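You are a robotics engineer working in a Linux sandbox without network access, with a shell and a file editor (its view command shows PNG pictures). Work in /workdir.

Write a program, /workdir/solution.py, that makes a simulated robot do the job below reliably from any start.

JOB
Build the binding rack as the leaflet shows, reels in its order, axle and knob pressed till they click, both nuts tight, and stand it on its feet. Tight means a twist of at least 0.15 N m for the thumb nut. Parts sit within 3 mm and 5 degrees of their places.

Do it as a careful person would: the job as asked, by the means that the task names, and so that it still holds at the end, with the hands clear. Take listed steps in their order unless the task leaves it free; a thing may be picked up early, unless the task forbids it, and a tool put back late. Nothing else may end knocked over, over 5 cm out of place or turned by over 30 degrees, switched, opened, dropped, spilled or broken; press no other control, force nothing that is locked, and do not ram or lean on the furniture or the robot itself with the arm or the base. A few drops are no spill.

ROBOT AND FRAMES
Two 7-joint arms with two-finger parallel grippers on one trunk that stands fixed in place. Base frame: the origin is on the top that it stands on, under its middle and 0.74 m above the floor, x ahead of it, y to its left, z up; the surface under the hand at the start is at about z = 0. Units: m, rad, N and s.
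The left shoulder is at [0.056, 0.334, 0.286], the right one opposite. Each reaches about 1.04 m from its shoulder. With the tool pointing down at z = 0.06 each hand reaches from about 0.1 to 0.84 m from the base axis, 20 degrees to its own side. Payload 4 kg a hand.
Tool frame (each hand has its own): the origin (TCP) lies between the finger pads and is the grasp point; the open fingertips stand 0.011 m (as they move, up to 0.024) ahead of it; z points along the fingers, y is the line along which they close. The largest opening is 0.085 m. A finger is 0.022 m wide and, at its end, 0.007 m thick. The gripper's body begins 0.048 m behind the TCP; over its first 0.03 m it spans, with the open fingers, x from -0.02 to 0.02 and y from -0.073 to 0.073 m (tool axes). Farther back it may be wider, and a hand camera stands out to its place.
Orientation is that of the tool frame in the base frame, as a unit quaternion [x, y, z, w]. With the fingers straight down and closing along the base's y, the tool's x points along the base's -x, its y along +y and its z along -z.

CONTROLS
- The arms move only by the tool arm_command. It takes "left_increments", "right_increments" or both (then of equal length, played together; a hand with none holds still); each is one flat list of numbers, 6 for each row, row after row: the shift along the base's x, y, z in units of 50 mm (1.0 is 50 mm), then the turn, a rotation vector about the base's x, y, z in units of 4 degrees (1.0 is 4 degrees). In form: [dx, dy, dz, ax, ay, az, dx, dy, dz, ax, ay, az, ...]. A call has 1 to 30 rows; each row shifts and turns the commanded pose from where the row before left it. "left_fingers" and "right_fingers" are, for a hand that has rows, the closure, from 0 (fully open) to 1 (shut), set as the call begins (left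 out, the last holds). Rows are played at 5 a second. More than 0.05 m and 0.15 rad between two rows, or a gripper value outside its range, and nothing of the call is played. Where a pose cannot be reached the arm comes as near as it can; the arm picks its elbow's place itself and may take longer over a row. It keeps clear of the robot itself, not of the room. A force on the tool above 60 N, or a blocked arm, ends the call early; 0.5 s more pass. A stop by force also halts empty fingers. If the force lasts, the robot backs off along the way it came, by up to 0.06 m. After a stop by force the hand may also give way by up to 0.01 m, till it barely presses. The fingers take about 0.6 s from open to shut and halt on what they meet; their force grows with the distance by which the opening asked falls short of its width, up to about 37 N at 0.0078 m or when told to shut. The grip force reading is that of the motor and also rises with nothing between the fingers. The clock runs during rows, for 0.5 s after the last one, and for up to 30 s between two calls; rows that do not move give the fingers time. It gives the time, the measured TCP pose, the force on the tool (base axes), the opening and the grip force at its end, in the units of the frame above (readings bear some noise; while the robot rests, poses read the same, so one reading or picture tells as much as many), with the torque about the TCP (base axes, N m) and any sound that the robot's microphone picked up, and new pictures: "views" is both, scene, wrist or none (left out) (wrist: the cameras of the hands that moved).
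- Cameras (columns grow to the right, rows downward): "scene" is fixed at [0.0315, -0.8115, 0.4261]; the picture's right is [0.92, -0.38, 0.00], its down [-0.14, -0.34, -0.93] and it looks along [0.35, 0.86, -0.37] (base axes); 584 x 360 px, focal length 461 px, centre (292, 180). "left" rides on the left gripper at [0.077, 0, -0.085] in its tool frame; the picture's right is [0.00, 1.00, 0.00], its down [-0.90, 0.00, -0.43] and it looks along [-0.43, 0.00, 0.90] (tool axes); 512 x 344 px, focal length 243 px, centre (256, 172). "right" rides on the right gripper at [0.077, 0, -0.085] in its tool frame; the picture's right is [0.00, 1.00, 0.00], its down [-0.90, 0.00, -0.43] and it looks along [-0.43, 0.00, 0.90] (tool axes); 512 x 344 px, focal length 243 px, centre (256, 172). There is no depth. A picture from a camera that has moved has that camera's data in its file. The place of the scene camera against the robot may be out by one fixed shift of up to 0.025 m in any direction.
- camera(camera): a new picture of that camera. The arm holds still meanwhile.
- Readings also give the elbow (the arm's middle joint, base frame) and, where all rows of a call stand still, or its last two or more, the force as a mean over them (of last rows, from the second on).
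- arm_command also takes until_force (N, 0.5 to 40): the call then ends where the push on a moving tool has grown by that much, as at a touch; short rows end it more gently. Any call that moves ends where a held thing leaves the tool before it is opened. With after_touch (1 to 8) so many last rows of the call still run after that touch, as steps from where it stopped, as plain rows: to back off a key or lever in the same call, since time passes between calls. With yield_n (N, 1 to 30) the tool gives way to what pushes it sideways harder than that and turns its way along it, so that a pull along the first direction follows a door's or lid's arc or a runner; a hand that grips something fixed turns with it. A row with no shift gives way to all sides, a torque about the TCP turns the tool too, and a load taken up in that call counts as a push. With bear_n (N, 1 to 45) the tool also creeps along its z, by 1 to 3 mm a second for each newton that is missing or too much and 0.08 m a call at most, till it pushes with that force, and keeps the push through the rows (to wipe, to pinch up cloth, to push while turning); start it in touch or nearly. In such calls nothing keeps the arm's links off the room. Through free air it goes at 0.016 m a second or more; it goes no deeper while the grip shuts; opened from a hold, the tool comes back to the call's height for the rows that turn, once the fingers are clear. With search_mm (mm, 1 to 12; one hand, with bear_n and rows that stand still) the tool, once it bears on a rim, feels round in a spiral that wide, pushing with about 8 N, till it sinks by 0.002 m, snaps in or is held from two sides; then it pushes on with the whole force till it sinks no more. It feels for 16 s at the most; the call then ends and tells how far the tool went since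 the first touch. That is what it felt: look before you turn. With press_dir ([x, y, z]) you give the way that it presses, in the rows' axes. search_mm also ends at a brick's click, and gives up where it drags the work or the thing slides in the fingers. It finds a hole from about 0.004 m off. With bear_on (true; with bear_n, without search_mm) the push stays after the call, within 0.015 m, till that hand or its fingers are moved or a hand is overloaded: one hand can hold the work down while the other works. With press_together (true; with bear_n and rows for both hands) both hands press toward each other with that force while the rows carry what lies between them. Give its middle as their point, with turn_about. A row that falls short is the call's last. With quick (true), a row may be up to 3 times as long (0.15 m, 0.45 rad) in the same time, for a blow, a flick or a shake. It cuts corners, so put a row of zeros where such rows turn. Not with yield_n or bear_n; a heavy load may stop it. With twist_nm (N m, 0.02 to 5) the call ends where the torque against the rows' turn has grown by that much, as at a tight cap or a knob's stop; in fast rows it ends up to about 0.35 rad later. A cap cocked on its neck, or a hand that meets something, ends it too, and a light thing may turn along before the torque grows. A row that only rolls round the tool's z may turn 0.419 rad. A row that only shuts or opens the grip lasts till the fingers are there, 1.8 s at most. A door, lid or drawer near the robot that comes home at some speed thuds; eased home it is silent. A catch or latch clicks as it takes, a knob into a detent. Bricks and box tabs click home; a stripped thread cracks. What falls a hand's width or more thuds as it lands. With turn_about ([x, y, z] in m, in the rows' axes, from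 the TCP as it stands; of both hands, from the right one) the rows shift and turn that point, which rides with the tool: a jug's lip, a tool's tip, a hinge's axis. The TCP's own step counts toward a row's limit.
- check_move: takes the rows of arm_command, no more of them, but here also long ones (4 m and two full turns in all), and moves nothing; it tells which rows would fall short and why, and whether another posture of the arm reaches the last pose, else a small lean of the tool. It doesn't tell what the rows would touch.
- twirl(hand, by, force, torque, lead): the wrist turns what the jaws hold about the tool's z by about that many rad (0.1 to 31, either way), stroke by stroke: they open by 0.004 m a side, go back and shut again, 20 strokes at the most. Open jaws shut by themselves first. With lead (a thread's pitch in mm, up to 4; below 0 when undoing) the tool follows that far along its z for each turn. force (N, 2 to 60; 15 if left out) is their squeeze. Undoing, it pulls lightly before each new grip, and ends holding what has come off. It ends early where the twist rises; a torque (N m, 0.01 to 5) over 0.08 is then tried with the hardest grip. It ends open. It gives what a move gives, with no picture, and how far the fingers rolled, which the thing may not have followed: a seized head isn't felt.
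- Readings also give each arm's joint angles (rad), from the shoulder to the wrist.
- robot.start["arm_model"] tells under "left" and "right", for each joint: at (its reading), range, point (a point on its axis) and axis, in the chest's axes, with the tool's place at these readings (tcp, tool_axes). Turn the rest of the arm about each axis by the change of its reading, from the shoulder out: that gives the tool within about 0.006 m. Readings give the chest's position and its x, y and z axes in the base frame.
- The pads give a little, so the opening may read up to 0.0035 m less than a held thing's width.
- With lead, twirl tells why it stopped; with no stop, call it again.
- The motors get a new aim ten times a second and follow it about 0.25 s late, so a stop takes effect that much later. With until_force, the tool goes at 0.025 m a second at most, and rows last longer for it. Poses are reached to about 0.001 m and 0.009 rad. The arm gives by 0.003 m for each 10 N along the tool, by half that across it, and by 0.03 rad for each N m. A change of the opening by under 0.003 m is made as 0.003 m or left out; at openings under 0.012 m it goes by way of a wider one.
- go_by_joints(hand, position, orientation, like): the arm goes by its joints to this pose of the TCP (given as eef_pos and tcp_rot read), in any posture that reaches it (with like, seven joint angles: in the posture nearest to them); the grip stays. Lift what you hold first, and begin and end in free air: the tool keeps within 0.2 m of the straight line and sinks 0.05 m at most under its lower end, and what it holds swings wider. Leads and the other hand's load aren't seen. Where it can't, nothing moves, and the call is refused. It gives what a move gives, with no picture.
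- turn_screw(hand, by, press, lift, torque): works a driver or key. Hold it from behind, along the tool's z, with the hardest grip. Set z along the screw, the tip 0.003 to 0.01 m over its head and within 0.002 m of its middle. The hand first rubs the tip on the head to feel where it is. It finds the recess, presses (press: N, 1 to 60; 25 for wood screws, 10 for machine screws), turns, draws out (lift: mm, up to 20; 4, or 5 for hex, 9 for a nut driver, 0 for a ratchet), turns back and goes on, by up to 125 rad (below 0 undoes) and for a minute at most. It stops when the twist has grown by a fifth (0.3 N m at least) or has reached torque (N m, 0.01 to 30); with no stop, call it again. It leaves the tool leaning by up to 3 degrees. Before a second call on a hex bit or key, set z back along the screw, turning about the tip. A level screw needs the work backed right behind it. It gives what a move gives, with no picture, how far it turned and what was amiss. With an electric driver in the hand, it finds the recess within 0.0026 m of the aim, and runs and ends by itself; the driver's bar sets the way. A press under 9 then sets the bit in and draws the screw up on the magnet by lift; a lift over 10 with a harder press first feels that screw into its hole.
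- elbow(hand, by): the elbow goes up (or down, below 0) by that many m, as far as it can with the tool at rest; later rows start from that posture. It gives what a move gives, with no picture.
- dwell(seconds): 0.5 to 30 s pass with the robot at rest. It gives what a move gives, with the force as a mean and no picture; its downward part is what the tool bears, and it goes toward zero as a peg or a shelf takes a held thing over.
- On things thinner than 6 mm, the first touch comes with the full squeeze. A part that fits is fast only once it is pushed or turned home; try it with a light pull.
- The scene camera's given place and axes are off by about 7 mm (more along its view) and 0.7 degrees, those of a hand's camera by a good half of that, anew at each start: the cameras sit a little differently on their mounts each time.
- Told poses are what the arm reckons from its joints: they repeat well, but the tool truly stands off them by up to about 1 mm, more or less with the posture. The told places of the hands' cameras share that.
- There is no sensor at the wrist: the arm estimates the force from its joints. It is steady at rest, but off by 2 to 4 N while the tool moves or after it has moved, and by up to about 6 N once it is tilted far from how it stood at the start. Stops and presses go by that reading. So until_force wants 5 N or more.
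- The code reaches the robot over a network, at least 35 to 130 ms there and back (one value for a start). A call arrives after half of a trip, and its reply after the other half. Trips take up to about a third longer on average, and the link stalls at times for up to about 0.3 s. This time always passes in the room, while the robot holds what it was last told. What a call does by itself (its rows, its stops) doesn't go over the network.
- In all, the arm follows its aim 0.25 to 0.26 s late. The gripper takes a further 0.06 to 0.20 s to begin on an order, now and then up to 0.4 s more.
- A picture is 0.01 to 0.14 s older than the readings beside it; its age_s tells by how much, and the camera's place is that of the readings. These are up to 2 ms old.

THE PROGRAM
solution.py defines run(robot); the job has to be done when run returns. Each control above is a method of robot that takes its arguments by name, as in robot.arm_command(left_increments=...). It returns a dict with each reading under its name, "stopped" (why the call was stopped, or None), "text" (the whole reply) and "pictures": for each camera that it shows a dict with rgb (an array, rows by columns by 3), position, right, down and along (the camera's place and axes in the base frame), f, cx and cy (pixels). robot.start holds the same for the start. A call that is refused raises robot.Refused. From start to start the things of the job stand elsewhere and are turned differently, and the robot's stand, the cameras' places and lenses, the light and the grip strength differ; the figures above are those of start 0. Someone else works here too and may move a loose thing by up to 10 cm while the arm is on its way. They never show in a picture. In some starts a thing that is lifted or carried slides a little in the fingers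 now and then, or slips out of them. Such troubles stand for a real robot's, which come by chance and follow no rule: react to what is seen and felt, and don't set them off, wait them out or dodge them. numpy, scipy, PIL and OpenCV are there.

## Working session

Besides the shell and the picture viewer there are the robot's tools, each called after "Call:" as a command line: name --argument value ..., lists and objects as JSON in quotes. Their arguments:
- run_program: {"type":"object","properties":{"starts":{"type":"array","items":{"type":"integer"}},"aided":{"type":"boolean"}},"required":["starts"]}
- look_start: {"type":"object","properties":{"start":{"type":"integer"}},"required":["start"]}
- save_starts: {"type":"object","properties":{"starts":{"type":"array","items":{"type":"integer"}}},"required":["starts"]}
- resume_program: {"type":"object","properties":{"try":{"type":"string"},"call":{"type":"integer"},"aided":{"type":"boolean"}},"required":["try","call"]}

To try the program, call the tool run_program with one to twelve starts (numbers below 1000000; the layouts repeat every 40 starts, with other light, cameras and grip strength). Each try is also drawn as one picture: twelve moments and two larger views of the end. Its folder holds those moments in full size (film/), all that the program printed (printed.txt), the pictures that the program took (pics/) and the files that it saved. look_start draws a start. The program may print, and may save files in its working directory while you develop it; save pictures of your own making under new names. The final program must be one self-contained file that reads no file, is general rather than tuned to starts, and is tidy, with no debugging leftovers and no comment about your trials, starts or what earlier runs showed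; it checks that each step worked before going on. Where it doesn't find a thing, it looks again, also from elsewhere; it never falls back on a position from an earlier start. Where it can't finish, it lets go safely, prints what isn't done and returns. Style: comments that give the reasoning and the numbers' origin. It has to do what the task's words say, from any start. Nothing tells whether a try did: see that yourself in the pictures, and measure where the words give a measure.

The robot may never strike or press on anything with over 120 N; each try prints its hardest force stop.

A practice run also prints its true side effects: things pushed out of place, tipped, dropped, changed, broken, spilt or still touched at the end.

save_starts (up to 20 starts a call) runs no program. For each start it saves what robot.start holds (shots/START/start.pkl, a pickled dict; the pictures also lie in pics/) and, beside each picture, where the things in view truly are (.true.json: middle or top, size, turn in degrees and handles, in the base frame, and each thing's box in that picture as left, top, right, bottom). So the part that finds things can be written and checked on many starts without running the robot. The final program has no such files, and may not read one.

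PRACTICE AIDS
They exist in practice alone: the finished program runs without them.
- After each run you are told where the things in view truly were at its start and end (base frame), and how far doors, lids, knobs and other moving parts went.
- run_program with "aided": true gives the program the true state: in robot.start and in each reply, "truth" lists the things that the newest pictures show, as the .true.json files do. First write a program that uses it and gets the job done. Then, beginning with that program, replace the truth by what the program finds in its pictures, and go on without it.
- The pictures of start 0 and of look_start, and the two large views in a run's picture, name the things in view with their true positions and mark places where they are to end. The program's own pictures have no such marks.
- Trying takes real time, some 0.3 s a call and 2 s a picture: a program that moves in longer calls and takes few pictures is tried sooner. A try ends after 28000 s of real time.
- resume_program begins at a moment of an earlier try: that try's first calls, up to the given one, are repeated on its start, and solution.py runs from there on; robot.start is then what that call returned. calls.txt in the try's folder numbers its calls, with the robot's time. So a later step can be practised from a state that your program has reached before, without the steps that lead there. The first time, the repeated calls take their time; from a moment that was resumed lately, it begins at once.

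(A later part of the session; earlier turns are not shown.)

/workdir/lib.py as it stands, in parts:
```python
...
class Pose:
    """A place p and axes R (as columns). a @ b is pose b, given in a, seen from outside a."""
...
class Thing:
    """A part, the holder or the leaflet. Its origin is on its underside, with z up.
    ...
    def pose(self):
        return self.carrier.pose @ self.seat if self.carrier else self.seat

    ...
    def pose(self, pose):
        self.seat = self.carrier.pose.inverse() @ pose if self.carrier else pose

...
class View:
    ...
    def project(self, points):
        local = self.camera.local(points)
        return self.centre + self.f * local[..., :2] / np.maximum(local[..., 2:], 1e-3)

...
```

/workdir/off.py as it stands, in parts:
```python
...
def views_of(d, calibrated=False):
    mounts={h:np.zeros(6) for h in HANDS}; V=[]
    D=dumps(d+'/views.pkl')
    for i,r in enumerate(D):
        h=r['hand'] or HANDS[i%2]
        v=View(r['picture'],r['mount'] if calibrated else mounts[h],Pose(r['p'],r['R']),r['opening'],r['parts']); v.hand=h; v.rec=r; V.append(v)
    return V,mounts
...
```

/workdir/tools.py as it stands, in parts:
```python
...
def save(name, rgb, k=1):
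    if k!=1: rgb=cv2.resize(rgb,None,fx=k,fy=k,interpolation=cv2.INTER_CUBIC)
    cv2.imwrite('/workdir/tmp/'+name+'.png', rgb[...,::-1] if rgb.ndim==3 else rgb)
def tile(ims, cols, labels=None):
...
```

```bash
cd /workdir && cat src/i_handle.py src/j_job.py exp/dev.py
```

```text
# ----------------------------------------------------------------------- taking and placing
# How far above a thing's underside the fingertips end.
GRIP_LOW = {'spacer': 0.0018, 'reel': 0.005, 'sleeve': 0.060, 'nut': 0.003, 'knob': 0.005,
            'axle': 0.172, 'frame': 0.0025, 'cheek': 0.0025}
SPARE_OPENING = 0.014
TOUCH = 7.0      # N; the force reading is off by up to 4 N while the arm moves


class Grip:
    """One way for the fingers to hold a thing: the tool's pose in the thing's own frame.

    The upright through point runs through the middle of the pads' square ends.
    """

    def __init__(self, kind, lean, point=(0, 0, 0), side=0.0, width=None, low=None):
        self.lean, self.width = lean, width or 2 * TURNED[kind][0]
        R = tool_axes(side, lean)
        height = (low or GRIP_LOW[kind]) + FINGER_HALF * (np.cos(lean) + abs(np.sin(lean)))
        self.pose = Pose(point + height * Z - R[:, 2] * (finger_reach(self.width) - FINGER_HALF), R)
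        self.opening = self.width + SPARE_OPENING


def grips(kind, leans):
    """Round parts are taken across; a cheek across its stem, or across one end of its bar."""
    if kind in TURNED:
        return [Grip(kind, lean) for lean in np.radians(leans)]
    stem = [((0, -0.035 if kind == 'cheek' else -0.010, 0), side, 2 * STEM_HALF) for side in (90, -90)]
    bar = [((x, RODS[0, 1], 0), side, BAR_TOP - FOOT) for x in (-0.038, 0.038) for side in (0, 180)]
    return [Grip(kind, lean, point, np.radians(side), width) for lean in np.radians(leans)
            for point, side, width in stem + bar * (kind == 'cheek')]


def spins(kind):
    """The turns about its axis that leave a thing as it is."""
    return [lying(0 * Z, yaw) for yaw in np.radians(np.arange(0, 360, 15) if kind in TURNED else [0])]


def backward(tool):
    """The level part of the way from the fingers to the wrist."""
    return flat(-tool.R[:, 2])


class Handler(Lookout):
    """Takes things up and puts them down, looking before each touch."""

    def take_ways(self, hand, thing, grip, others=None):
        """Ways through a pose to look from, one just over the thing, and the grip."""
        options = []
        for spin in spins(thing.kind):
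            at = thing.pose @ spin @ grip.pose
            near = at.raised(0.045)
            options.append((0, [near.moved(0.085 * Z + 0.05 * backward(at)), near, at], grip))
            if thing.carrier is None and abs(grip.lean) > 0.5:
                # Under something, or close by it, the hand comes in at a slant.
                near = at.moved(0.012 * Z)
                options.append((0.6, [near.moved(-0.12 * at.R[:, 2]), near, at], grip))
        return self.ways(hand, options, opening=grip.opening, load=(thing, grip.pose.inverse()),
                         mate=thing.carrier, others=self.at_home(other(hand)) if others is None else others)

    def put_ways(self, hand, thing, grip, targets, rise, mate=None, others=None, hold=None):
        """Ways down to one of the (cost, pose) targets from rise above it, and a pose to look from."""
        hold = hold or grip.pose.inverse()
        options = []
        for (cost, target), spin in itertools.product(targets, spins(thing.kind)):
            at = target @ spin @ hold.inverse()
            near = at.raised(rise + 0.012)
            for more, back in ((0, 0.12), (0.5, 0.03)):
                options.append((cost + more, [near.moved(0.025 * Z + back * backward(at)), near, at], target))
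        return self.ways(hand, options, opening=grip.opening, load=(thing, hold), mate=mate,
                         others=self.at_home(other(hand)) if others is None else others)

    def take(self, thing, ways):
        """Take a thing by the best of these ways, and lift it to that way's first pose."""
        hand, grip = ways[0].hand, ways[0].tag
        self.set_opening(hand, grip.opening)
        way = self.reach(ways)
        if not way:
            raise Trouble(f'no free way leads to the {thing.name}')
        view, expected = self.look(hand), thing.pose
        if not self.measure(view, thing):
            thing.lost = True
            raise Trouble(f'the {thing.name} is no longer where it was')
        start, near, at = (thing.pose @ expected.inverse() @ pose for pose in way.poses)
        self.move(hand, near)
        self.move(hand, at.raised(0.012))
        if self.move(hand, at, step=0.004, touch=TOUCH + 3):
            self.move(hand, start)
            raise Trouble(f'the fingers met something beside the {thing.name}')
        self.settle(hand, at)
        self.set_opening(hand, 0)
        if abs(self.opening(hand) - grip.width) > 0.003:
            self.set_opening(hand, grip.opening)
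            self.move(hand, near)
            thing.lost = True
            raise Trouble(f'the fingers did not close on the {thing.name}')
        thing.put_on(None, at @ grip.pose.inverse())
        thing.gripped = self.opening(hand)
        self.held[hand], self.hold[hand] = thing, self.pose(hand).inverse() @ thing.pose
        self.move(hand, near, step=0.012)
        self.move(hand, start)
        return hand, grip

    def tool_for(self, hand, target):
        """The tool's pose, nearest to how it stands, that has the held thing at a target."""
        thing = self.held[hand]
        R = swing(thing.pose.R[:, 2], target.R[:, 2]) @ thing.pose.R if thing.kind in TURNED else target.R
        return Pose(target.p, R) @ self.hold[hand].inverse()

    def let_go(self, hand, carrier=None, seat=None):
        thing = self.held[hand]
        self.held[hand] = None
        self.set_opening(hand, thing.gripped + SPARE_OPENING)
        thing.put_on(carrier, seat or lying(flat(thing.pose.p), thing.pose.yaw))


# ---------------------------------------------------------------------------------- the job
# Seats on the frame. The axle's collar ends 3 mm over the board; a spacer and a reel add 40 mm.
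AXLE_SEAT = Pose((BOARD - AXLE_STUB) * Z)
SPACER_SEATS = [Pose((BOARD + COLLAR_H + 0.04 * k) * Z) for k in range(5)]
REEL_SEATS = [seat.raised(TURNED['spacer'][1]) for seat in SPACER_SEATS[:4]]
SLEEVE_SEATS = [Pose(rod + (BOARD + k * TURNED['sleeve'][1]) * Z) for k in (0, 1) for rod in RODS]
CHEEK_SEAT = Pose((BOARD + 2 * TURNED['sleeve'][1]) * Z)
NUT_SEATS = [Pose(rod + CHEEK_SEAT.p + BOARD * Z) for rod in RODS]
KNOB_SEAT = CHEEK_SEAT.raised(BOARD)
STACK = [('spacer', SPACER_SEATS[0])] + [
    step for k in range(4) for step in (('reel', REEL_SEATS[k]), ('spacer', SPACER_SEATS[k + 1]))]
STEPS = ([('axle', AXLE_SEAT)] + STACK + [('sleeve', seat) for seat in SLEEVE_SEATS]
         + [('cheek', CHEEK_SEAT)] + [('nut', seat) for seat in NUT_SEATS] + [('knob', KNOB_SEAT)])
# At 38 degrees the wrist clears the shaft while the camera, underneath, still clears the bench.
LEANS = {'spacer': (38, 0), 'reel': (38, 0), 'sleeve': (38, 0), 'cheek': (0, 25, -25)}


def rise(kind, seat):
    """How far over its seat a part meets what it goes onto."""
    return AXLE_STUB if kind == 'axle' else TIP_Z - seat.p[2]


class Job(Handler):
    @property
    def frame(self):
        return self.all('frame')[0]

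    def seat_ways(self, hand, thing, grip, seat, **options):
        return self.put_ways(hand, thing, grip, [(0, self.frame.pose @ seat)], rise(thing.kind, seat),
                             mate=self.frame, **options)

    def fetch(self, things, seat):
        """Take the handiest of these things, in a grip that also serves for its seat."""
        kind, plans = things[0].kind, []
        for hand, grip in itertools.product(HANDS, grips(kind, LEANS.get(kind, (0,)))):
            for put in self.seat_ways(hand, things[0], grip, seat)[:1]:
                for thing in things:
                    ways = self.take_ways(hand, thing, grip)
                    plans += [(put.cost + way.cost + abs(grip.lean), thing, ways) for way in ways[:1]]
        if not plans:
            raise Trouble(f'the {things[0].name} cannot be taken as its seat requires')
        _, thing, ways = min(plans, key=lambda plan: plan[0])
        self.go_home(other(ways[0].hand))
        return self.take(thing, ways)

    def lower(self, hand, grip, seat):
        """Bring the held part down onto its shaft; gives how far over its seat it stopped."""
        thing = self.held[hand]
        way = self.reach(self.seat_ways(hand, thing, grip, seat, hold=self.hold[hand], others=self.body(other(hand))))
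        if not way:
            raise Trouble(f'no free way leads to the seat of the {thing.name}')
        view = self.look(hand)
        self.measure_hold(view, hand)
        if not self.measure(view, self.frame):
            raise Trouble('the frame is no longer where it was')
        target, height = self.frame.pose @ seat, rise(thing.kind, seat)
        at = self.tool_for(hand, target)
        self.move(hand, at.raised(height + 0.012))
        self.settle(hand, at.raised(height + 0.005))
        self.look(hand)
        self.move(hand, at.raised(-0.002), step=0.005, touch=TOUCH)
        return way, thing.pose.p[2] - target.p[2]

    def install(self, things, seat):
        hand, grip = self.fetch(things, seat)
        thing = self.held[hand]
        way, short = self.lower(hand, grip, seat)
        dbg('SHORT', thing.name, short)
        if thing.kind == 'axle':
            self.rest(hand, rows=10, bear_n=30)
            dbg('axle at', thing.pose.p)
        elif thing.kind == 'knob':
            self.rest(hand, rows=15, bear_n=30)
            dbg('knob at', thing.pose.p)
        elif thing.kind == 'nut':
            self.call('twirl', hand=hand, by=31, lead=1.0, force=20, torque=0.05)
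        elif short > 0.003:
            raise Trouble('stuck')
        self.look(hand)
        self.let_go(hand, self.frame, seat)
        self.move(hand, self.pose(hand).raised(way.poses[1].p[2] - self.pose(hand).p[2]), step=0.012)
        if thing.kind != 'nut':
            self.move(hand, way.poses[0])
        view = self.look(hand)
        self.measure(view, self.frame)
        dbg('support', support([view], thing, self.things))

    def build(self):
        self.survey()
        colours = iter(self.order)
        for kind, seat in STEPS:
            colour = next(colours) if kind == 'reel' else None
            self.install([t for t in self.all(kind) if t.carrier is not self.frame and t.colour == colour], seat)


def run(robot):
    Job(robot).build()


# ---- development harness
import pickle as _pk, time as _tm
np.set_printoptions(precision=4, suppress=True, linewidth=170)
_LOG=open('dev.txt','w'); _VIEWS=open('views.pkl','wb'); _N=[0]; _T0=_tm.time()
def dbg(*a): print(*a,file=_LOG,flush=True)
_call=Hands.call
def _call2(self,control,**k):
    _N[0]+=1
    try: st=_call(self,control,**k)
    except Exception as e: dbg(_N[0],'REFUSED',control,e); raise
    h=k.get('hand') or ('left' if 'left_increments' in k else 'right'); o=self.reading
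    ex=[l[:150] for l in o['text'].split('\n') if not l.startswith(('left_','right_','chest','t:','left joints','right joints'))]
    n=len(k.get(h+'_increments',[]))//6
    ex=[e for e in ex if e]
    if n==1 and len(k)==1 and not ex: return st
    dbg(' ',_N[0],'t%.0f'%o['t'],control[:5],h[0],n or '',{a:(round(b,2) if isinstance(b,float) else b) for a,b in k.items() if a not in('hand','position','orientation','like') and 'incr' not in a} or '',np.array(o[h+'_eef_pos']),'F',np.array(o[h+'_ft_force']),'w',o[h+'_gripper_width'],('dq %.2f'%np.abs(np.array(k['like'])-self.joints(h)).max()) if 'like' in k else '',ex or '')
    return st
Hands.call=_call2
_vinit=View.__init__
def _vinit2(self,picture,mount,tool,opening,parts):
    _vinit(self,picture,mount,tool,opening,parts)
    import sys; f=sys._getframe(1); st=[]
    while f and len(st)<5: st.append(f.f_code.co_name); f=f.f_back
    hand=sys._getframe(1).f_locals.get('hand'); H=sys._getframe(1).f_locals.get('self')
    things=[(t.kind,t.name,t.pose.p,t.pose.R,t.lost) for t in getattr(H,'things',[])]
    self.n=_N[0]
    _pk.dump(dict(n=_N[0],hand=hand,stack=st,picture=picture,mount=mount.copy(),p=tool.p,R=tool.R,opening=opening,parts=parts,things=things,truth=getattr(getattr(H,'robot',None),'_truth',None)),_VIEWS); _VIEWS.flush()
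View.__init__=_vinit2
class _Robot:
    def __init__(s,r): s._r=r; s._truth=r.start.get('truth')
    def __getattr__(s,a): return getattr(s._r,a)
    def camera(s,**k):
        _N[0]+=1; o=s._r.camera(**k); s._truth=o.get('truth'); return o
    def check_move(s,**k):
        _N[0]+=1; return s._r.check_move(**k)
def _true(H,thing):
    K={'frame':'rack frame','spacer':'spacer ring','reel':'binding reel','sleeve':'rail sleeve','cheek':'end cheek','axle':'reel axle','nut':'thumb nut','knob':'axle knob','holder':'rail holder'}
    m=thing.middle.copy()
    if thing.kind=='frame': m[2]=0.107
    c=[t for t in getattr(H.robot,'_truth',None) or [] if t['name']==K[thing.kind]]
    if not c: return ''
    t=min(c,key=lambda t:np.linalg.norm(t['centre']-m))
    return 'est-true %s tilt %s'%(((m-t['centre'])*1000).round(1),t.get('tilt'))+(' dyaw %.1f'%np.degrees(wrap(thing.pose.yaw-np.radians(t['yaw']))) if thing.kind in BOARDS else '')
_last=[None]
_fit=fit
def fit(*a,**k):
    _last[0]=_fit(*a,**k); return _last[0]
def _wrap(name,get):
    f=getattr(Lookout,name)
    def g(self,view,x,*a,**k):
        t=get(self,x); p=t.pose; r=f(self,view,x,*a,**k)
        dbg('   ',name,'v%d'%view.n,t.name,r,'n %d share %.2f'%_last[0][0],'moved',((t.middle-(p@t.pose.inverse()).at(t.middle))*1000).round(1),'turn',np.degrees(to_rotvec(t.pose.R@p.R.T)).round(1),_true(self,t)); return r
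    setattr(Lookout,name,g)
_wrap('measure',lambda s,x:x); _wrap('measure_hold',lambda s,x:s.held[x])
_take=Handler.take
def _take2(self,thing,ways,*a,**k):
    w=ways[0]; dbg('== take',thing.name,thing.pose.p,w.hand,'lean %.0f'%np.degrees(w.tag.lean),'side %.0f'%np.degrees(heading(w.poses[-1].R[:,0])),'cost %.2f'%w.cost)
    return _take(self,thing,ways,*a,**k)
Handler.take=_take2
_run=run
def run(robot):
    _pk.dump({k:v for k,v in robot.start.items() if k!='pictures'},open('start.pkl','wb'))
    try: _run(_Robot(robot))
    finally: dbg('real %.0f s, cpu %.0f s'%(_tm.time()-_T0,_tm.process_time()))
```

```bash
cd /workdir && sed -n 165,195p src/b_arm.py && cat src/d_view.py src/f_fit.py
```

```text
    FAR = 0.06

    def __init__(self, arm, things, robot_parts, corner, floor, opening, load, mates):
        """load is a list of boxes in the tool frame; it may touch the spheres in mates."""
        self.arm, self.corner, self.floor = arm, corner, floor
        self.boxes = [(pose, half, k < 2, 0) for k, (pose, half) in enumerate(hand_boxes(opening))]
        self.boxes += [(pose, half, True, len(mates)) for pose, half in load]
        margin = np.array([0, 0, 0, 0.012])
        self.cloud = np.vstack([mates, things, robot_parts + margin])
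        self.hand_cloud = np.vstack([self.cloud, arm.column + margin]).astype(np.float32)

    def hand_clearance(self, p, R):
        clear = np.full(len(p), self.FAR)
        for pose, half, may_touch, skipped in self.boxes:
            centres, radii = self.hand_cloud[skipped:, :3], self.hand_cloud[skipped:, 3]
            middle, axes = p + R @ pose.p, R @ pose.R
            spread = np.abs(axes) @ half
            above = middle[:, 2] - spread[:, 2] - self.floor
            # Fingertips and loads go down to the bench, so nearness to it is no fault.
            above = np.where(above > -0.002, self.FAR, above) if may_touch and not self.floor \
                else above - 0.008
            clear = np.minimum(clear, np.minimum(
                above, (self.corner - middle[:, :2] - spread[:, :2]).min(1) - 0.015))
            middle = middle.astype(np.float32)
            apart = (middle ** 2).sum(1)[:, None] + (centres ** 2).sum(1) - 2 * middle @ centres.T
            i, j = np.nonzero(apart < (np.linalg.norm(half) + radii + self.FAR / 2) ** 2)
            beyond = np.abs(np.einsum('nij,ni->nj', axes[i], centres[j] - middle[i])) - half
            gap = np.linalg.norm(np.maximum(beyond, 0), axis=1) + np.minimum(beyond.max(1), 0)
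            np.minimum.at(clear, i, gap - radii[j] - 0.003)
        return clear

# ------------------------------------------------------------------------------- pictures
class View:
    """One picture, with the camera's true pose and what hides parts of it.

    mount is this camera's error on its mount (shift and turn in its own axes). It is shared
    between the camera's views, so calibrating it corrects them all.
    """

    def __init__(self, picture, mount, tool, opening, robot_parts):
        self.rgb = picture['rgb']
        self.smooth = cv2.GaussianBlur(self.rgb.astype(np.float32), (0, 0), 0.7)
        axes = np.array([picture['right'], picture['down'], picture['along']]).T
        self.told = Pose(picture['position'], Rotation.from_matrix(axes).as_matrix())
        self.f, self.centre = picture['f'], np.array([picture['cx'], picture['cy']]) - 0.5
        self.mount, self.tool, self.opening, self.robot_parts = mount, tool, opening, robot_parts

    @property
    def camera(self):
        return self.told @ Pose(self.mount[:3], from_rotvec(self.mount[3:]))

    def project(self, points):
        local = self.camera.local(points)
        return self.centre + self.f * local[..., :2] / np.maximum(local[..., 2:], 1e-3)

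    def at_height(self, pixels, z):
        """Where the rays through these pixels meet a level plane."""
        camera, pixels = self.camera, np.asarray(pixels, float)
        rays = np.concatenate([(pixels - self.centre) / self.f, np.ones_like(pixels[..., :1])], -1) @ camera.R.T
        return camera.p + rays * (z - camera.p[2]) / np.minimum(rays[..., 2:], -1e-3)

    def sample(self, points, image=None):
        """Colours at a two-dimensional array of points."""
        return read(self.smooth if image is None else image, self.project(points))

    def sees(self, points, blockers=None, border=3):
        """Which points are in the picture and not behind the fingers, the robot or blockers."""
        shape, points = np.shape(points)[:-1], np.reshape(points, (-1, 3))
        pixels, eye = self.project(points), self.camera.p
        seen = ((pixels > border) & (pixels < np.array(self.rgb.shape[1::-1]) - 1 - border)).all(1)
        inside = np.flatnonzero(seen)
        start = self.tool.local(eye)
        span = self.tool.local(points[inside]) - start
        span[np.abs(span) < 1e-9] = 1e-9
        for pose, half in hand_boxes(self.opening)[:5]:
            a, b = (pose.p - half - 0.0015 - start) / span, (pose.p + half + 0.0015 - start) / span
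            enter, leave = np.minimum(a, b).max(1), np.maximum(a, b).min(1)
            seen[inside[(enter < leave) & (enter < 1) & (leave > 0)]] = False
        spheres = self.robot_parts if blockers is None else np.vstack([self.robot_parts, blockers])
        rays, to_spheres = (points[inside] - eye).astype(np.float32), (spheres[:, :3] - eye).astype(np.float32)
        lengths = np.linalg.norm(rays, axis=1, keepdims=True)
        along = rays / lengths @ to_spheres.T
        limit = np.sqrt(np.maximum((to_spheres ** 2).sum(1) - spheres[:, 3] ** 2, 0)).astype(np.float32)
        seen[inside[((along > limit) & (along < lengths)).any(1)]] = False
        return seen.reshape(shape)


def read(image, pixels):
    pixels = np.clip(pixels, -1e4, 1e4).astype(np.float32)
    return cv2.remap(image, pixels[..., 0], pixels[..., 1], cv2.INTER_LINEAR, borderMode=cv2.BORDER_REPLICATE)


def plane_grid(xs, ys, z=0.0):
    """Points of a level grid: x along the rows' index, y along the columns'."""
    return np.stack([*np.meshgrid(xs, ys, indexing='ij'), np.full((len(xs), len(ys)), z)], -1)


def hsv(colours):
    """Hue in degrees (red lies at 0, from -60 up), saturation and brightness."""
    colours = np.asarray(colours, np.float32)
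    h, s, v = cv2.cvtColor(colours.reshape(-1, 1, 3), cv2.COLOR_RGB2HSV).reshape(-1, 3).T
    return (a.reshape(colours.shape[:-1]) for a in (np.where(h > 315, h - 360, h), s, v))


def find_corner(views):
    """x of the wall ahead and y of the wall on the left (None where not seen).

    Both run along the base's axes, and show as lines where grey bench meets brown panelling.
    """
    cell = 0.005
    xs, ys = np.arange(-0.1, 0.9, cell), np.arange(-0.7, 0.95, cell)
    grid, votes = plane_grid(xs, ys), [np.zeros(len(xs)), np.zeros(len(ys))]
    for view in views:
        hue, saturation, bright = hsv(view.sample(grid))
        seen = view.sees(grid)
        bench = seen & (saturation < 0.35) & (bright > 30)
        wall = seen & (saturation > 0.55) & (hue > 5) & (hue < 42)
        for axis in (0, 1):
            edge = np.all([np.roll(bench, k, axis) for k in (1, 3, 6)]
                          + [np.roll(wall, -k, axis) for k in (1, 3, 6, 15)], axis=0)
            votes[axis] += edge.sum(1 - axis)
    corner = []
    for values, count, least in zip((xs, ys), votes, (0.6, 0.36)):
        count = np.convolve(count * (values > least) * (values < values[-16]), [1, 1, 1], 'same')
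        corner.append(values[count.argmax()] if count.max() > 20 else None)
    return corner


# --------------------------------------------------------- measuring things by their edges
# How far a thing may be from where it is thought to be: shifts (m) and turns (rad).
ON_BENCH = np.array([0.02, 0.02, 1e-5, 1e-5, 1e-5, 0.2])
MOUNT_PLAY = np.array([0.004, 0.004, 0.008, 0.007, 0.007, 0.007])


def find_edges(view, points, tangents, out, reach):
    """Search across each outline point for the sharpest change of colour.

    Gives how far outward it lies (px), its contrast, and how many pixels the outline
    would move outward for a shift of the point along each axis.
    """
    camera = view.camera
    local = camera.local(points)
    slope = view.f / local[:, 2, None, None] * (
        camera.R.T[:2] - (local[:, :2] / local[:, 2:])[:, :, None] * camera.R.T[2])
    along = unit(np.einsum('nij,nj->ni', slope, tangents))
    normals = along[:, ::-1] * (1, -1)
    normals *= np.sign(np.einsum('ni,nij,nj->n', normals, slope, out))[:, None]
    steps = np.arange(-reach - 0.75, reach + 0.76, 0.25)
    across = view.project(points)[:, None] + steps[:, None] * normals[:, None]
    profile = sum(read(view.smooth, across + k * along[:, None]) for k in (-1, 0, 1)) / 3
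    change = np.linalg.norm(profile[:, 6:] - profile[:, :-6], axis=2)
    steps = steps[3:-3]
    best = (change * np.exp(-0.5 * (steps / reach) ** 2)).argmax(1)
    # The middle of the peak's upper half is steadier than its very top.
    peak = change[np.arange(len(best)), best]
    mass = np.maximum(change - 0.6 * peak[:, None], 0) * (np.abs(steps - steps[best, None]) <= 1.5) + 1e-9
    contrast = peak * ((best > 0) & (best < len(steps) - 1))
    return mass @ steps / mass.sum(1), contrast, np.einsum('ni,nij->nj', normals, slope)


def fit(views, things, scene, play=ON_BENCH, axes=np.eye(3), reaches=(8, 5, 3, 2, 2), calibrate=False):
    """Move things till their outlines lie on the edges in the views.

    scene is all that may hide them. play says how freely each thing moves along and about
    these axes. With calibrate, the cameras' mounts are fitted too. Gives for each thing
    the number of outline points in view, and the share of them that lie on an edge.
    """
    mounts = list({id(view.mount): view.mount for view in views}.values()) if calibrate else []
    # Blur makes outlines look a little wide or narrow: a seventh unknown for each thing.
    spread = np.concatenate([np.append(play, 0.5)] * len(things) + [MOUNT_PLAY] * len(mounts))
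    total = np.concatenate([np.zeros(7 * len(things))] + mounts)
    pairs = []
    for view, (k, thing) in itertools.product(views, enumerate(things)):
        pairs.append((view, k, spheres_of(t for t in scene if t not in (thing, thing.carrier) and not t.lost)))
    for reach in reaches:
        rows, misses, weights, owners = [], [], [], []
        for view, k, hiding in pairs:
            camera, thing = view.camera, things[k]
            edges = thing.outline(camera.p)
            seen = view.sees(edges[0], hiding, border=reach + 2)
            if seen.sum() < 4:
                continue
            points, tangents, out = (a[seen] for a in edges)
            miss, contrast, gain = find_edges(view, points, tangents, out, reach)
            J = np.zeros((len(points), len(total)))
            J[:, 7 * k:7 * k + 7] = np.hstack(
                [gain @ axes, np.cross(points - thing.middle, gain) @ axes, np.ones((len(points), 1))])
            for m, mount in enumerate(mounts):
                if mount is view.mount:
                    J[:, 7 * len(things) + 6 * m:][:, :6] = -np.hstack(
                        [gain @ camera.R, np.cross(points - camera.p, gain) @ camera.R])
            rows.append(J)
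            misses.append(miss - total[7 * k + 6])
            weights.append(np.clip((contrast - 3) / 12, 0, 1))
            owners.append(np.full(len(points), k))
        if not rows:
            return [(0, 0.0)] * len(things)
        J, miss, weight, owner = (np.concatenate(a) for a in (rows, misses, weights, owners))
        step = np.zeros(len(total))
        for scale in np.geomspace(reach, 0.2 * reach, 6):
            robust = weight / (1 + ((miss - J @ step) / scale) ** 2)
            step = np.linalg.solve(J.T @ (robust[:, None] * J) + np.diag(spread ** -2),
                                   J.T @ (robust * miss) - total / spread ** 2)
        total += step
        for k, thing in enumerate(things):
            spin, middle = from_rotvec(axes @ step[7 * k + 3:7 * k + 6]), thing.middle
            thing.pose = Pose(middle + axes @ step[7 * k:7 * k + 3], spin) @ thing.pose.moved(-middle)
        for m, mount in enumerate(mounts):
            mount += step[7 * len(things) + 6 * m:][:6]
    on_edge = (np.abs(miss - J @ step) < 0.8) & (weight > 0.25)
    return [((owner == k).sum(), on_edge[owner == k].sum() / max((owner == k).sum(), 1))
            for k in range(len(things))]
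```

```bash
cd /workdir && cat src/g_find.py; cat off.py tools.py mock.py
```

```text
# ---------------------------------------------------------------- finding things by colour
CELL = 0.002


def balanced(view):
    """The picture with the bench's grey set to 100, whatever the light and the colour cast."""
    _, saturation, bright = hsv(view.smooth[:200:4, ::4])
    grey = view.smooth[:200:4, ::4][(saturation < 0.25) & (bright > 50) & (bright < 200)]
    return view.smooth * (100 / np.median(grey, axis=0) if len(grey) > 200 else 0.85).astype(np.float32)


class Map:
    """A patch of the bench from above, at height z: the median of the views that see it.

    What stands higher shows at another place in each view, and so drops out.
    """

    def __init__(self, views, low, high, z, hiding):
        self.grid = plane_grid(np.arange(low[0], high[0], CELL), np.arange(low[1], high[1], CELL), z)
        size, hiding, layers = self.grid.shape[1::-1], spheres_of(hiding), []
        coarse = cv2.resize(self.grid, (size[0] // 4, size[1] // 4), interpolation=cv2.INTER_AREA)
        for view in views:
            layers.append(view.sample(self.grid, balanced(view)))
            layers[-1][cv2.resize(view.sees(coarse, hiding).astype(np.float32), size) < 0.99] = np.inf
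        layers = np.sort(layers, axis=0)
        count = np.isfinite(layers).sum(0, keepdims=True)
        self.seen = count[0, :, :, 0] > 0
        self.rgb = sum(np.take_along_axis(layers, k.clip(0), 0)[0] for k in ((count - 1) // 2, count // 2)) / 2
        self.rgb[~self.seen] = 100
        self.hue, self.saturation, self.bright = hsv(self.rgb)

    def mean(self, values, stencil):
        """Mean of values under a stencil laid on each cell, and the share of it that is seen."""
        def under(a):
            return cv2.filter2D(a.astype(np.float32), -1, (stencil / stencil.sum()).astype(np.float32),
                                borderType=cv2.BORDER_CONSTANT)
        share = under(self.seen)
        return under(values * self.seen) / np.maximum(share, 0.01), share

    def match(self, values, inside, outside):
        """How much more of values lies inside a shape than round it; 0 where little is seen."""
        (within, share), (around, _) = self.mean(values, inside), self.mean(values, outside)
        return (within - around) * np.clip(share / 0.8, 0, 1)

    def peaks(self, score, least):
        """Cells of the local best scores, the best first."""
        top, cells = (score == cv2.dilate(score, np.ones((21, 21)))) & (score > least), []
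        for cell in sorted(zip(*np.nonzero(top)), key=lambda cell: -score[cell]):
            if all(np.hypot(*np.subtract(cell, better)) > 10 for better in cells):
                cells.append(cell)
        return cells


def ring(inner, outer):
    reach = int(outer / CELL)
    distance = np.hypot(*np.mgrid[-reach:reach + 1, -reach:reach + 1]) * CELL
    return (distance >= inner) & (distance <= outer)


def find_boards(bench, kind):
    """Boards of this shape, by their light wood: (score, thing), the best first."""
    wood = (bench.hue > 15) & (bench.hue < 39) & (bench.saturation > 0.3) & (bench.saturation < 0.75)
    shape, reach, best, best_yaw = BOARDS[kind][0], 75, np.zeros(wood.shape, np.float32), np.zeros(wood.shape)
    for yaw in np.radians(np.arange(0, 180 if kind == 'holder' else 360, 6)):
        inside = np.zeros((2 * reach + 1,) * 2, np.uint8)
        cv2.fillPoly(inside, [np.round(lying(0 * Z, yaw).at(shape)[:, 1::-1] / CELL + reach).astype(np.int32)], 1)
        score = bench.match(wood, inside, cv2.dilate(inside, ring(0, 0.016).astype(np.uint8)) - inside)
        best_yaw[score > best] = yaw
        best = np.maximum(best, score)
    return [(best[cell], Thing(kind, lying(flat(bench.grid[cell]), best_yaw[cell])))
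            for cell in bench.peaks(best, 0.66)]


def has_colour(hue, saturation, colour):
    return (np.abs(hue - REEL_HUES[colour]) < {'red': 13, 'yellow': 9}.get(colour, 25)) & (saturation > 0.3)


def find_reels(bench):
    found = []
    for colour in REEL_HUES:
        score = bench.match(has_colour(bench.hue, bench.saturation, colour), ring(0.008, 0.027), ring(0.042, 0.054))
        found += [(score[cell], Thing('reel', lying(flat(bench.grid[cell])), colour))
                  for cell in bench.peaks(score, 0.6)]
    return found


def find_small_parts(bench):
    """Spacers, nuts and the knob: spots that differ from the bench round them.

    Against the bench, brass has at least 1.5 times as much green as blue. A spacer has
    at least 1.14 times as much red as green, and the knob is just dark.
    """
    rgb = bench.rgb.clip(1, 255)
    ratio = rgb / cv2.medianBlur(rgb.astype(np.uint8), 29)
    score = bench.match(np.minimum(np.abs(np.log(ratio)).max(2) / 0.35, 1), ring(0, 0.011), ring(0.021, 0.029))
    tints = np.dstack([bench.mean(ratio[..., k], ring(0, 0.010))[0] for k in range(3)])
    found = []
    for cell in bench.peaks(score, 0.6):
        red, green, blue = tints[cell]
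        if green > 1.35 * blue or green < 0.75:
            kind = 'nut' if green > 1.35 * blue else 'spacer' if red > 1.075 * green else 'knob'
            found.append((score[cell], Thing(kind, lying(flat(bench.grid[cell])))))
    return found


def find_leaflet(views, corner):
    """Slide the sheet's border along the wall ahead till it is white inside and darker outside."""
    places = plane_grid(corner[0] - np.arange(0.15, 0.30, 0.006),
                        corner[1] - np.arange(0.2, BENCH_WIDTH - 0.2, 0.006)).reshape(-1, 3)
    points, out = border(SHEET_SHAPE, 0.03)
    score = np.zeros(len(places))
    for view in views:
        white = balanced(view).min(2)
        inside, outside = (view.sample(places[:, None] + SHEET.at(points + k * out), white) for k in (-0.007, 0.007))
        score += np.clip(inside - outside, -40, 40).mean(1)
    return Thing('leaflet', lying(places[score.argmax()]))


def read_leaflet(views, leaflet):
    """The reels' colours in their order, or None if the views leave any doubt."""
    sheet, colours = leaflet.pose @ SHEET, list(REEL_HUES)
    spots = sheet.at(np.array(LEAFLET_REELS)[:, None] + [(0, y, 0) for y in (-0.006, 0, 0.006)])
    votes = np.zeros((4, 4))
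    for view in views:
        hue, saturation, _ = hsv(view.sample(spots, balanced(view)))
        seen = view.sees(spots) & (sheet.local(view.camera.p)[2] > 0.1)
        for k, colour in enumerate(colours):
            votes[:, k] += (seen & has_colour(hue, saturation + 0.05, colour)).sum(1)
    first, second = np.sort(votes)[:, :-3:-1].T
    if len(set(votes.argmax(1))) == 4 and (first >= 3 + 2 * second).all():
        return [colours[k] for k in votes.argmax(1)]
    return None


def support(views, thing, scene):
    """The share of a thing's outline that lies on edges just where it is thought to be."""
    pose = thing.pose
    count, share = fit(views, [thing], scene, play=ON_BENCH.clip(max=0.001), reaches=(2.5,))[0]
    thing.pose = pose
    return share * min(1, count / 12)


def room_taken(thing, others, gap=0.0):
    """Whether a thing would stand where one of these things, or sets of spheres, is."""
    own = thing.balls()
    cloud = np.vstack([o if isinstance(o, np.ndarray) else o.balls() for o in others] + [np.zeros((0, 4))])
    apart = np.linalg.norm(own[:, None, :3] - cloud[:, :3], axis=2) - own[:, 3:] - cloud[:, 3]
    return bool((apart < gap).any())


def detect(views, low, high, kinds, known, robot_parts, least_share=0.55):
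    """Things of these kinds that stand on the bench between two corners, besides the known.

    Colour proposes them; they count once their outline fits. The likeliest come first.
    """
    tall = [t for t in known if t.height > 0.05 or t.kind in ('frame', 'leaflet')]
    proposals = []
    if kinds & {'cheek', 'holder', 'reel'}:
        bench = Map(views, low, high, 0.015, tall)
        proposals += find_reels(bench) if 'reel' in kinds else []
        proposals += [found for kind in sorted(kinds & {'cheek', 'holder'}) for found in find_boards(bench, kind)]
    if kinds & {'spacer', 'nut', 'knob'}:
        proposals += find_small_parts(Map(views, low, high, 0.008, tall))
    found = {}
    for score, thing in sorted(proposals, key=lambda proposal: -proposal[0]):
        if not room_taken(thing, [*known, *found, robot_parts], -0.012):
            count, share = fit(views, [thing], known, reaches=(6, 4, 3, 2))[0]
            if count >= 12 and share >= least_share:
                found[thing] = score * share
    return sorted(found, key=lambda thing: -found[thing])


def identify(views, corner, robot_parts):
    """All things of the job in a set of views, or None; calibrates the cameras on the way."""
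    low, high = corner - (BENCH_DEPTH, BENCH_WIDTH), corner - 0.005
    leaflet = find_leaflet(views, corner)
    fit(views, [leaflet], [], reaches=(10, 6, 4))
    large = detect(views, low, high, {'reel', 'cheek', 'holder'}, [leaflet], robot_parts, least_share=0)
    if sorted(t.name for t in large) != sorted(['cheek', 'cheek', 'holder'] + [c + ' reel' for c in REEL_HUES]):
        return None
    fit(views, large, large + [leaflet], reaches=(8, 6, 4, 3), calibrate=True)
    if fit(views, [leaflet], [], play=ON_BENCH.clip(min=0.002), reaches=(5, 3, 2))[0][1] < 0.5:
        return None
    # Of the two cheeks, the frame is the one with rods.
    frame = max((t for t in large if t.kind == 'cheek'), key=lambda cheek: sum(
        support(views, Thing('rod', cheek.pose @ Pose(rod)), [leaflet]) for rod in RODS))
    frame.kind = frame.name = 'frame'
    # The holder's board looks the same both ways round; the parts on it do not.
    holder = next(t for t in large if t.kind == 'holder')
    holder.pose = max((holder.pose @ lying(0 * Z, yaw) for yaw in (0, np.pi)), key=lambda pose: sum(
        support(views, Thing(kind, pose @ seat), [leaflet]) for kind, seat in HOLDER_SEATS))
    for kind, seat in HOLDER_SEATS:
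        Thing(kind, seat).put_on(holder, seat)
    things = [leaflet] + large + holder.riders
    found = detect(views, low, high, {'spacer', 'nut', 'knob'}, things, robot_parts)
    small = [t for kind, count in SMALL_PARTS.items() for t in [t for t in found if t.kind == kind][:count]]
    if len(small) < sum(SMALL_PARTS.values()):
        return None
    fit(views, large + small, things + small, reaches=(4, 3, 2, 2), calibrate=True)
    return things + small


import sys; sys.path.insert(0,'/workdir')
from tools import *
from lib import *
import lib, time
np.set_printoptions(precision=4,suppress=True,linewidth=170)
def views_of(d, calibrated=False):
    mounts={h:np.zeros(6) for h in HANDS}; V=[]
    D=dumps(d+'/views.pkl')
    for i,r in enumerate(D):
        h=r['hand'] or HANDS[i%2]
        v=View(r['picture'],r['mount'] if calibrated else mounts[h],Pose(r['p'],r['R']),r['opening'],r['parts']); v.hand=h; v.rec=r; V.append(v)
    return V,mounts
SURV={int(d.split('start')[1]):d for d in sorted(glob.glob('/workdir/runs/009_*')+glob.glob('/workdir/runs/010_*'))}
KIND={'rack frame':'frame','spacer ring':'spacer','binding reel':'reel','rail sleeve':'sleeve','end cheek':'cheek','reel axle':'axle','thumb nut':'nut','axle knob':'knob'}
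def true_things(tr):
    T=[]
    for t in tr:
        k=KIND.get(t['name'])
        if not k: continue
        P=lying([*t['centre'][:2],t['foot_top_z'][0]],np.radians(t['yaw']))
        if k in('frame','cheek'): P=P@Pose((0,0.033,0))
        T.append(Thing(k,P))
    return T
def draw(v,things,k=3,crop=None,scene=None):
    im=cv2.resize(v.rgb,None,fx=k,fy=k,interpolation=cv2.INTER_CUBIC)
    for t in things:
        if t.kind=='leaflet': p=t.balls()[:,:3]; s=v.sees(p)
        else:
            p=t.outline(v.camera.p)[0]
            s=v.sees(p,np.vstack([o.balls() for o in (scene or things) if o is not t and o is not t.carrier]+[np.zeros((0,4))]))
        for u,ok in zip((v.project(p)+0.5)*k-0.5,s):
            if abs(u).max()<5000: cv2.circle(im,(int(round(u[0])),int(round(u[1]))),1,(0,255,0) if ok else (255,0,0),-1)
    return im
import mock
def world(s,cls):
    c,T=pickle.load(open('/workdir/tmp/worlds.pkl','rb'))[s]
    J=cls(mock.Mock(lib,s)); J.corner=c; J.floor=0.0
    J.things=[Thing(k,Pose(p,R),col) for k,col,p,R in T]
    h=J.all('holder')[0]
    for t in J.all('axle')+J.all('sleeve'): t.put_on(h,h.pose.inverse()@t.pose)
    J.order=list(REEL_HUES)
    for hand, sign in zip(HANDS, (1, -1)):
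        options = [(abs(y - 0.36) * 5 + abs(x - 0.27) * 5, [Pose((x, sign * y, 0.42), tool_axes(0))], None)
                       for x in (0.27, 0.33) for y in (0.24, 0.28, 0.32, 0.36)]
        J.homes[hand] = J.ways(hand, options, others=np.zeros((0, 4)))[0]
    return J
import pickle, json, numpy as np, cv2, glob, os
def load(s): return pickle.load(open(f'/workdir/shots/{s}/start.pkl','rb'))
def truth(s): return json.load(open(f'/workdir/shots/{s}/pics/000_scene.true.json'))['things']
def save(name, rgb, k=1):
    if k!=1: rgb=cv2.resize(rgb,None,fx=k,fy=k,interpolation=cv2.INTER_CUBIC)
    cv2.imwrite('/workdir/tmp/'+name+'.png', rgb[...,::-1] if rgb.ndim==3 else rgb)
def tile(ims, cols, labels=None):
    h=max(i.shape[0] for i in ims); w=max(i.shape[1] for i in ims)
    rows=(len(ims)+cols-1)//cols
    out=np.zeros((rows*h,cols*w,3),np.uint8)
    for n,i in enumerate(ims):
        if i.ndim==2: i=np.dstack([i]*3)
        i=i.copy()
        if labels: cv2.putText(i,str(labels[n]),(4,18),0,0.6,(255,255,0),2)
        out[n//cols*h:n//cols*h+i.shape[0], n%cols*w:n%cols*w+i.shape[1]]=i
    return out
def ray(p,u,v): return p['along']+p['right']*(u-p['cx'])/p['f']+p['down']*(v-p['cy'])/p['f']
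def onz(p,u,v,z): r=ray(p,u,v); return p['position']+r*(z-p['position'][2])/r[2]
def proj(p,X):
    d=np.asarray(X)-p['position']; z=d@p['along']
    return np.stack([p['cx']+p['f']*(d@p['right'])/z,p['cy']+p['f']*(d@p['down'])/z],-1)
def plane(p,o,a,b,w,h,res,grid=0.01):
    U,V=np.meshgrid(np.arange(-w/2,w/2,res),np.arange(h/2,-h/2,-res))
    X=np.asarray(o)+U[...,None]*np.asarray(a)+V[...,None]*np.asarray(b)
    uv=proj(p,X).astype(np.float32)
    im=cv2.remap(p['rgb'],uv[...,0],uv[...,1],cv2.INTER_CUBIC)
    if grid:
        ov=im.copy()
        for k in range(-30,31):
            c=(0,255,0) if k==0 else (0,255,255)
            x=int(round((k*grid+w/2)/res)); y=int(round((k*grid+h/2)/res))
            cv2.line(ov,(x,0),(x,im.shape[0]),c,1); cv2.line(ov,(0,y),(im.shape[1],y),c,1)
        im=cv2.addWeighted(im,0.75,ov,0.25,0)
    return im
def dumps(path):
    out=[]
    with open(path,'rb') as f:
        while True:
            try: out.append(pickle.load(f))
            except EOFError: return out
"""Kinematic stand-in for the robot, for dry runs of the planner."""
import sys, numpy as np, pickle, os
sys.path.insert(0,'/workdir')
from tools import load
from scipy.spatial.transform import Rotation
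class Mock:
    class Refused(Exception): pass
    def __init__(s,S,n):
        s.S=S; s.start=load(n); s.arms={h:S.Arm(s.start,h) for h in S.HANDS}; s.o=dict(s.start); s.o['text']=''
        s.q={h:np.array(s.start[h+'_joint angles']) for h in S.HANDS}
    def rd(s):
        s.o=dict(s.o)
        for h in s.q:
            _,_,p,R=s.arms[h].forward(s.q[h]); s.o[h+'_eef_pos']=list(p.round(4)); s.o[h+'_tcp_rot']=Rotation.from_matrix(R).as_quat(); s.o[h+'_joint angles']=s.q[h]
        return s.o
    def go_by_joints(s,hand,position,orientation,like):
        s.o['t']+=0.8+np.abs(s.q[hand]-like).max()/0.35; s.q[hand]=np.array(like); return s.rd()
    def arm_command(s,**k):
        for h in s.q:
            if h+'_fingers' in k: s.o[h+'_gripper_width']=0.085*(1-k[h+'_fingers'])
            _,_,p,R=s.arms[h].forward(s.q[h])
            for r in np.reshape(k.get(h+'_increments',[]),(-1,6)):
                p=p+r[:3]*0.05; R=Rotation.from_rotvec(r[3:]*np.radians(4)).as_matrix()@R; s.o['t']+=0.2
                s.q[h]=s.arms[h].follow(s.q[h][None],p[None],R[None])[0][0]
        return s.rd()
    def camera(s,camera): return {'pictures':s.start['pictures']}
```

View /workdir/runs/011_start0/film.png

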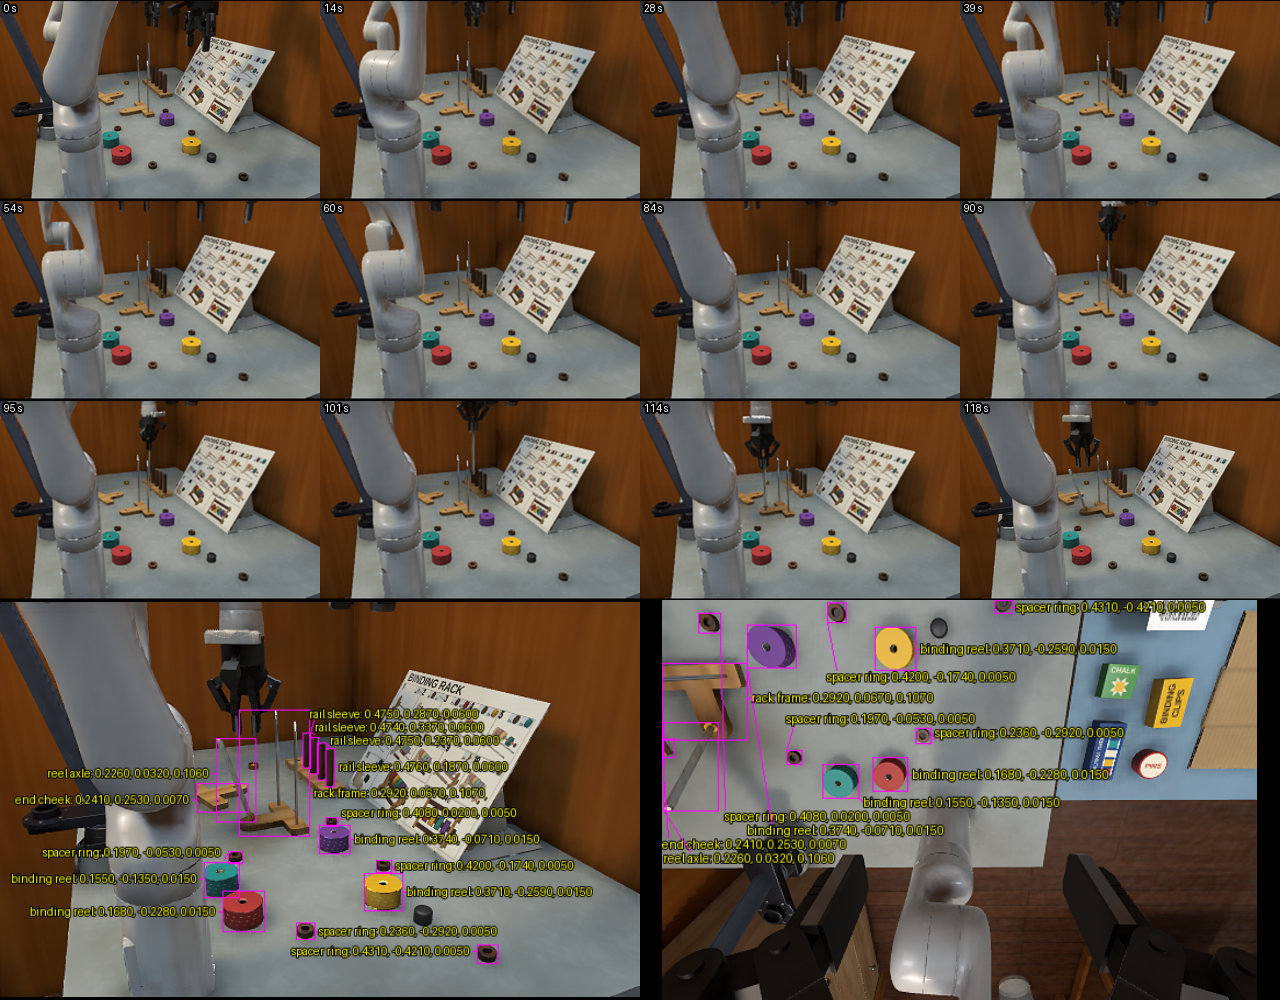

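```bash
cd /workdir && cat > tmp/a1.py <<'E'
from off import *
V,m=views_of('runs/011_start0',True)
ims=[]
for v in V[-4:]:
    T=[Thing(k,Pose(p,R)) for k,n,p,R,l in v.rec['things']]
    print(v.rec['n'],v.rec['stack'],v.mount)
    fr=[t for t in T if t.kind in('frame','axle')]
    im=cv2.resize(v.rgb,None,fx=6,fy=6,interpolation=cv2.INTER_CUBIC)
    ax=[t for t in T if t.kind=='axle'][0]
    c=((v.project(ax.pose.p)+0.5)*6).astype(int)
    ims.append(im[max(c[1]-300,0):c[1]+300,c[0]-300:c[0]+300])
save('a',tile(ims,2))
E
./py tmp/a1.py
```

```text
29 ['view', 'look', 'take', '_take2', 'fetch'] [ 0.      0.005  -0.0076  0.0055  0.0049 -0.0052]
40 ['view', 'look', 'lower', 'install', 'build'] [ 0.      0.005  -0.0076  0.0055  0.0049 -0.0052]
46 ['view', 'look', 'lower', 'install', 'build'] [ 0.      0.005  -0.0076  0.0055  0.0049 -0.0052]
50 ['view', 'look', 'install', 'build', 'run'] [ 0.      0.005  -0.0076  0.0055  0.0049 -0.0052]
```

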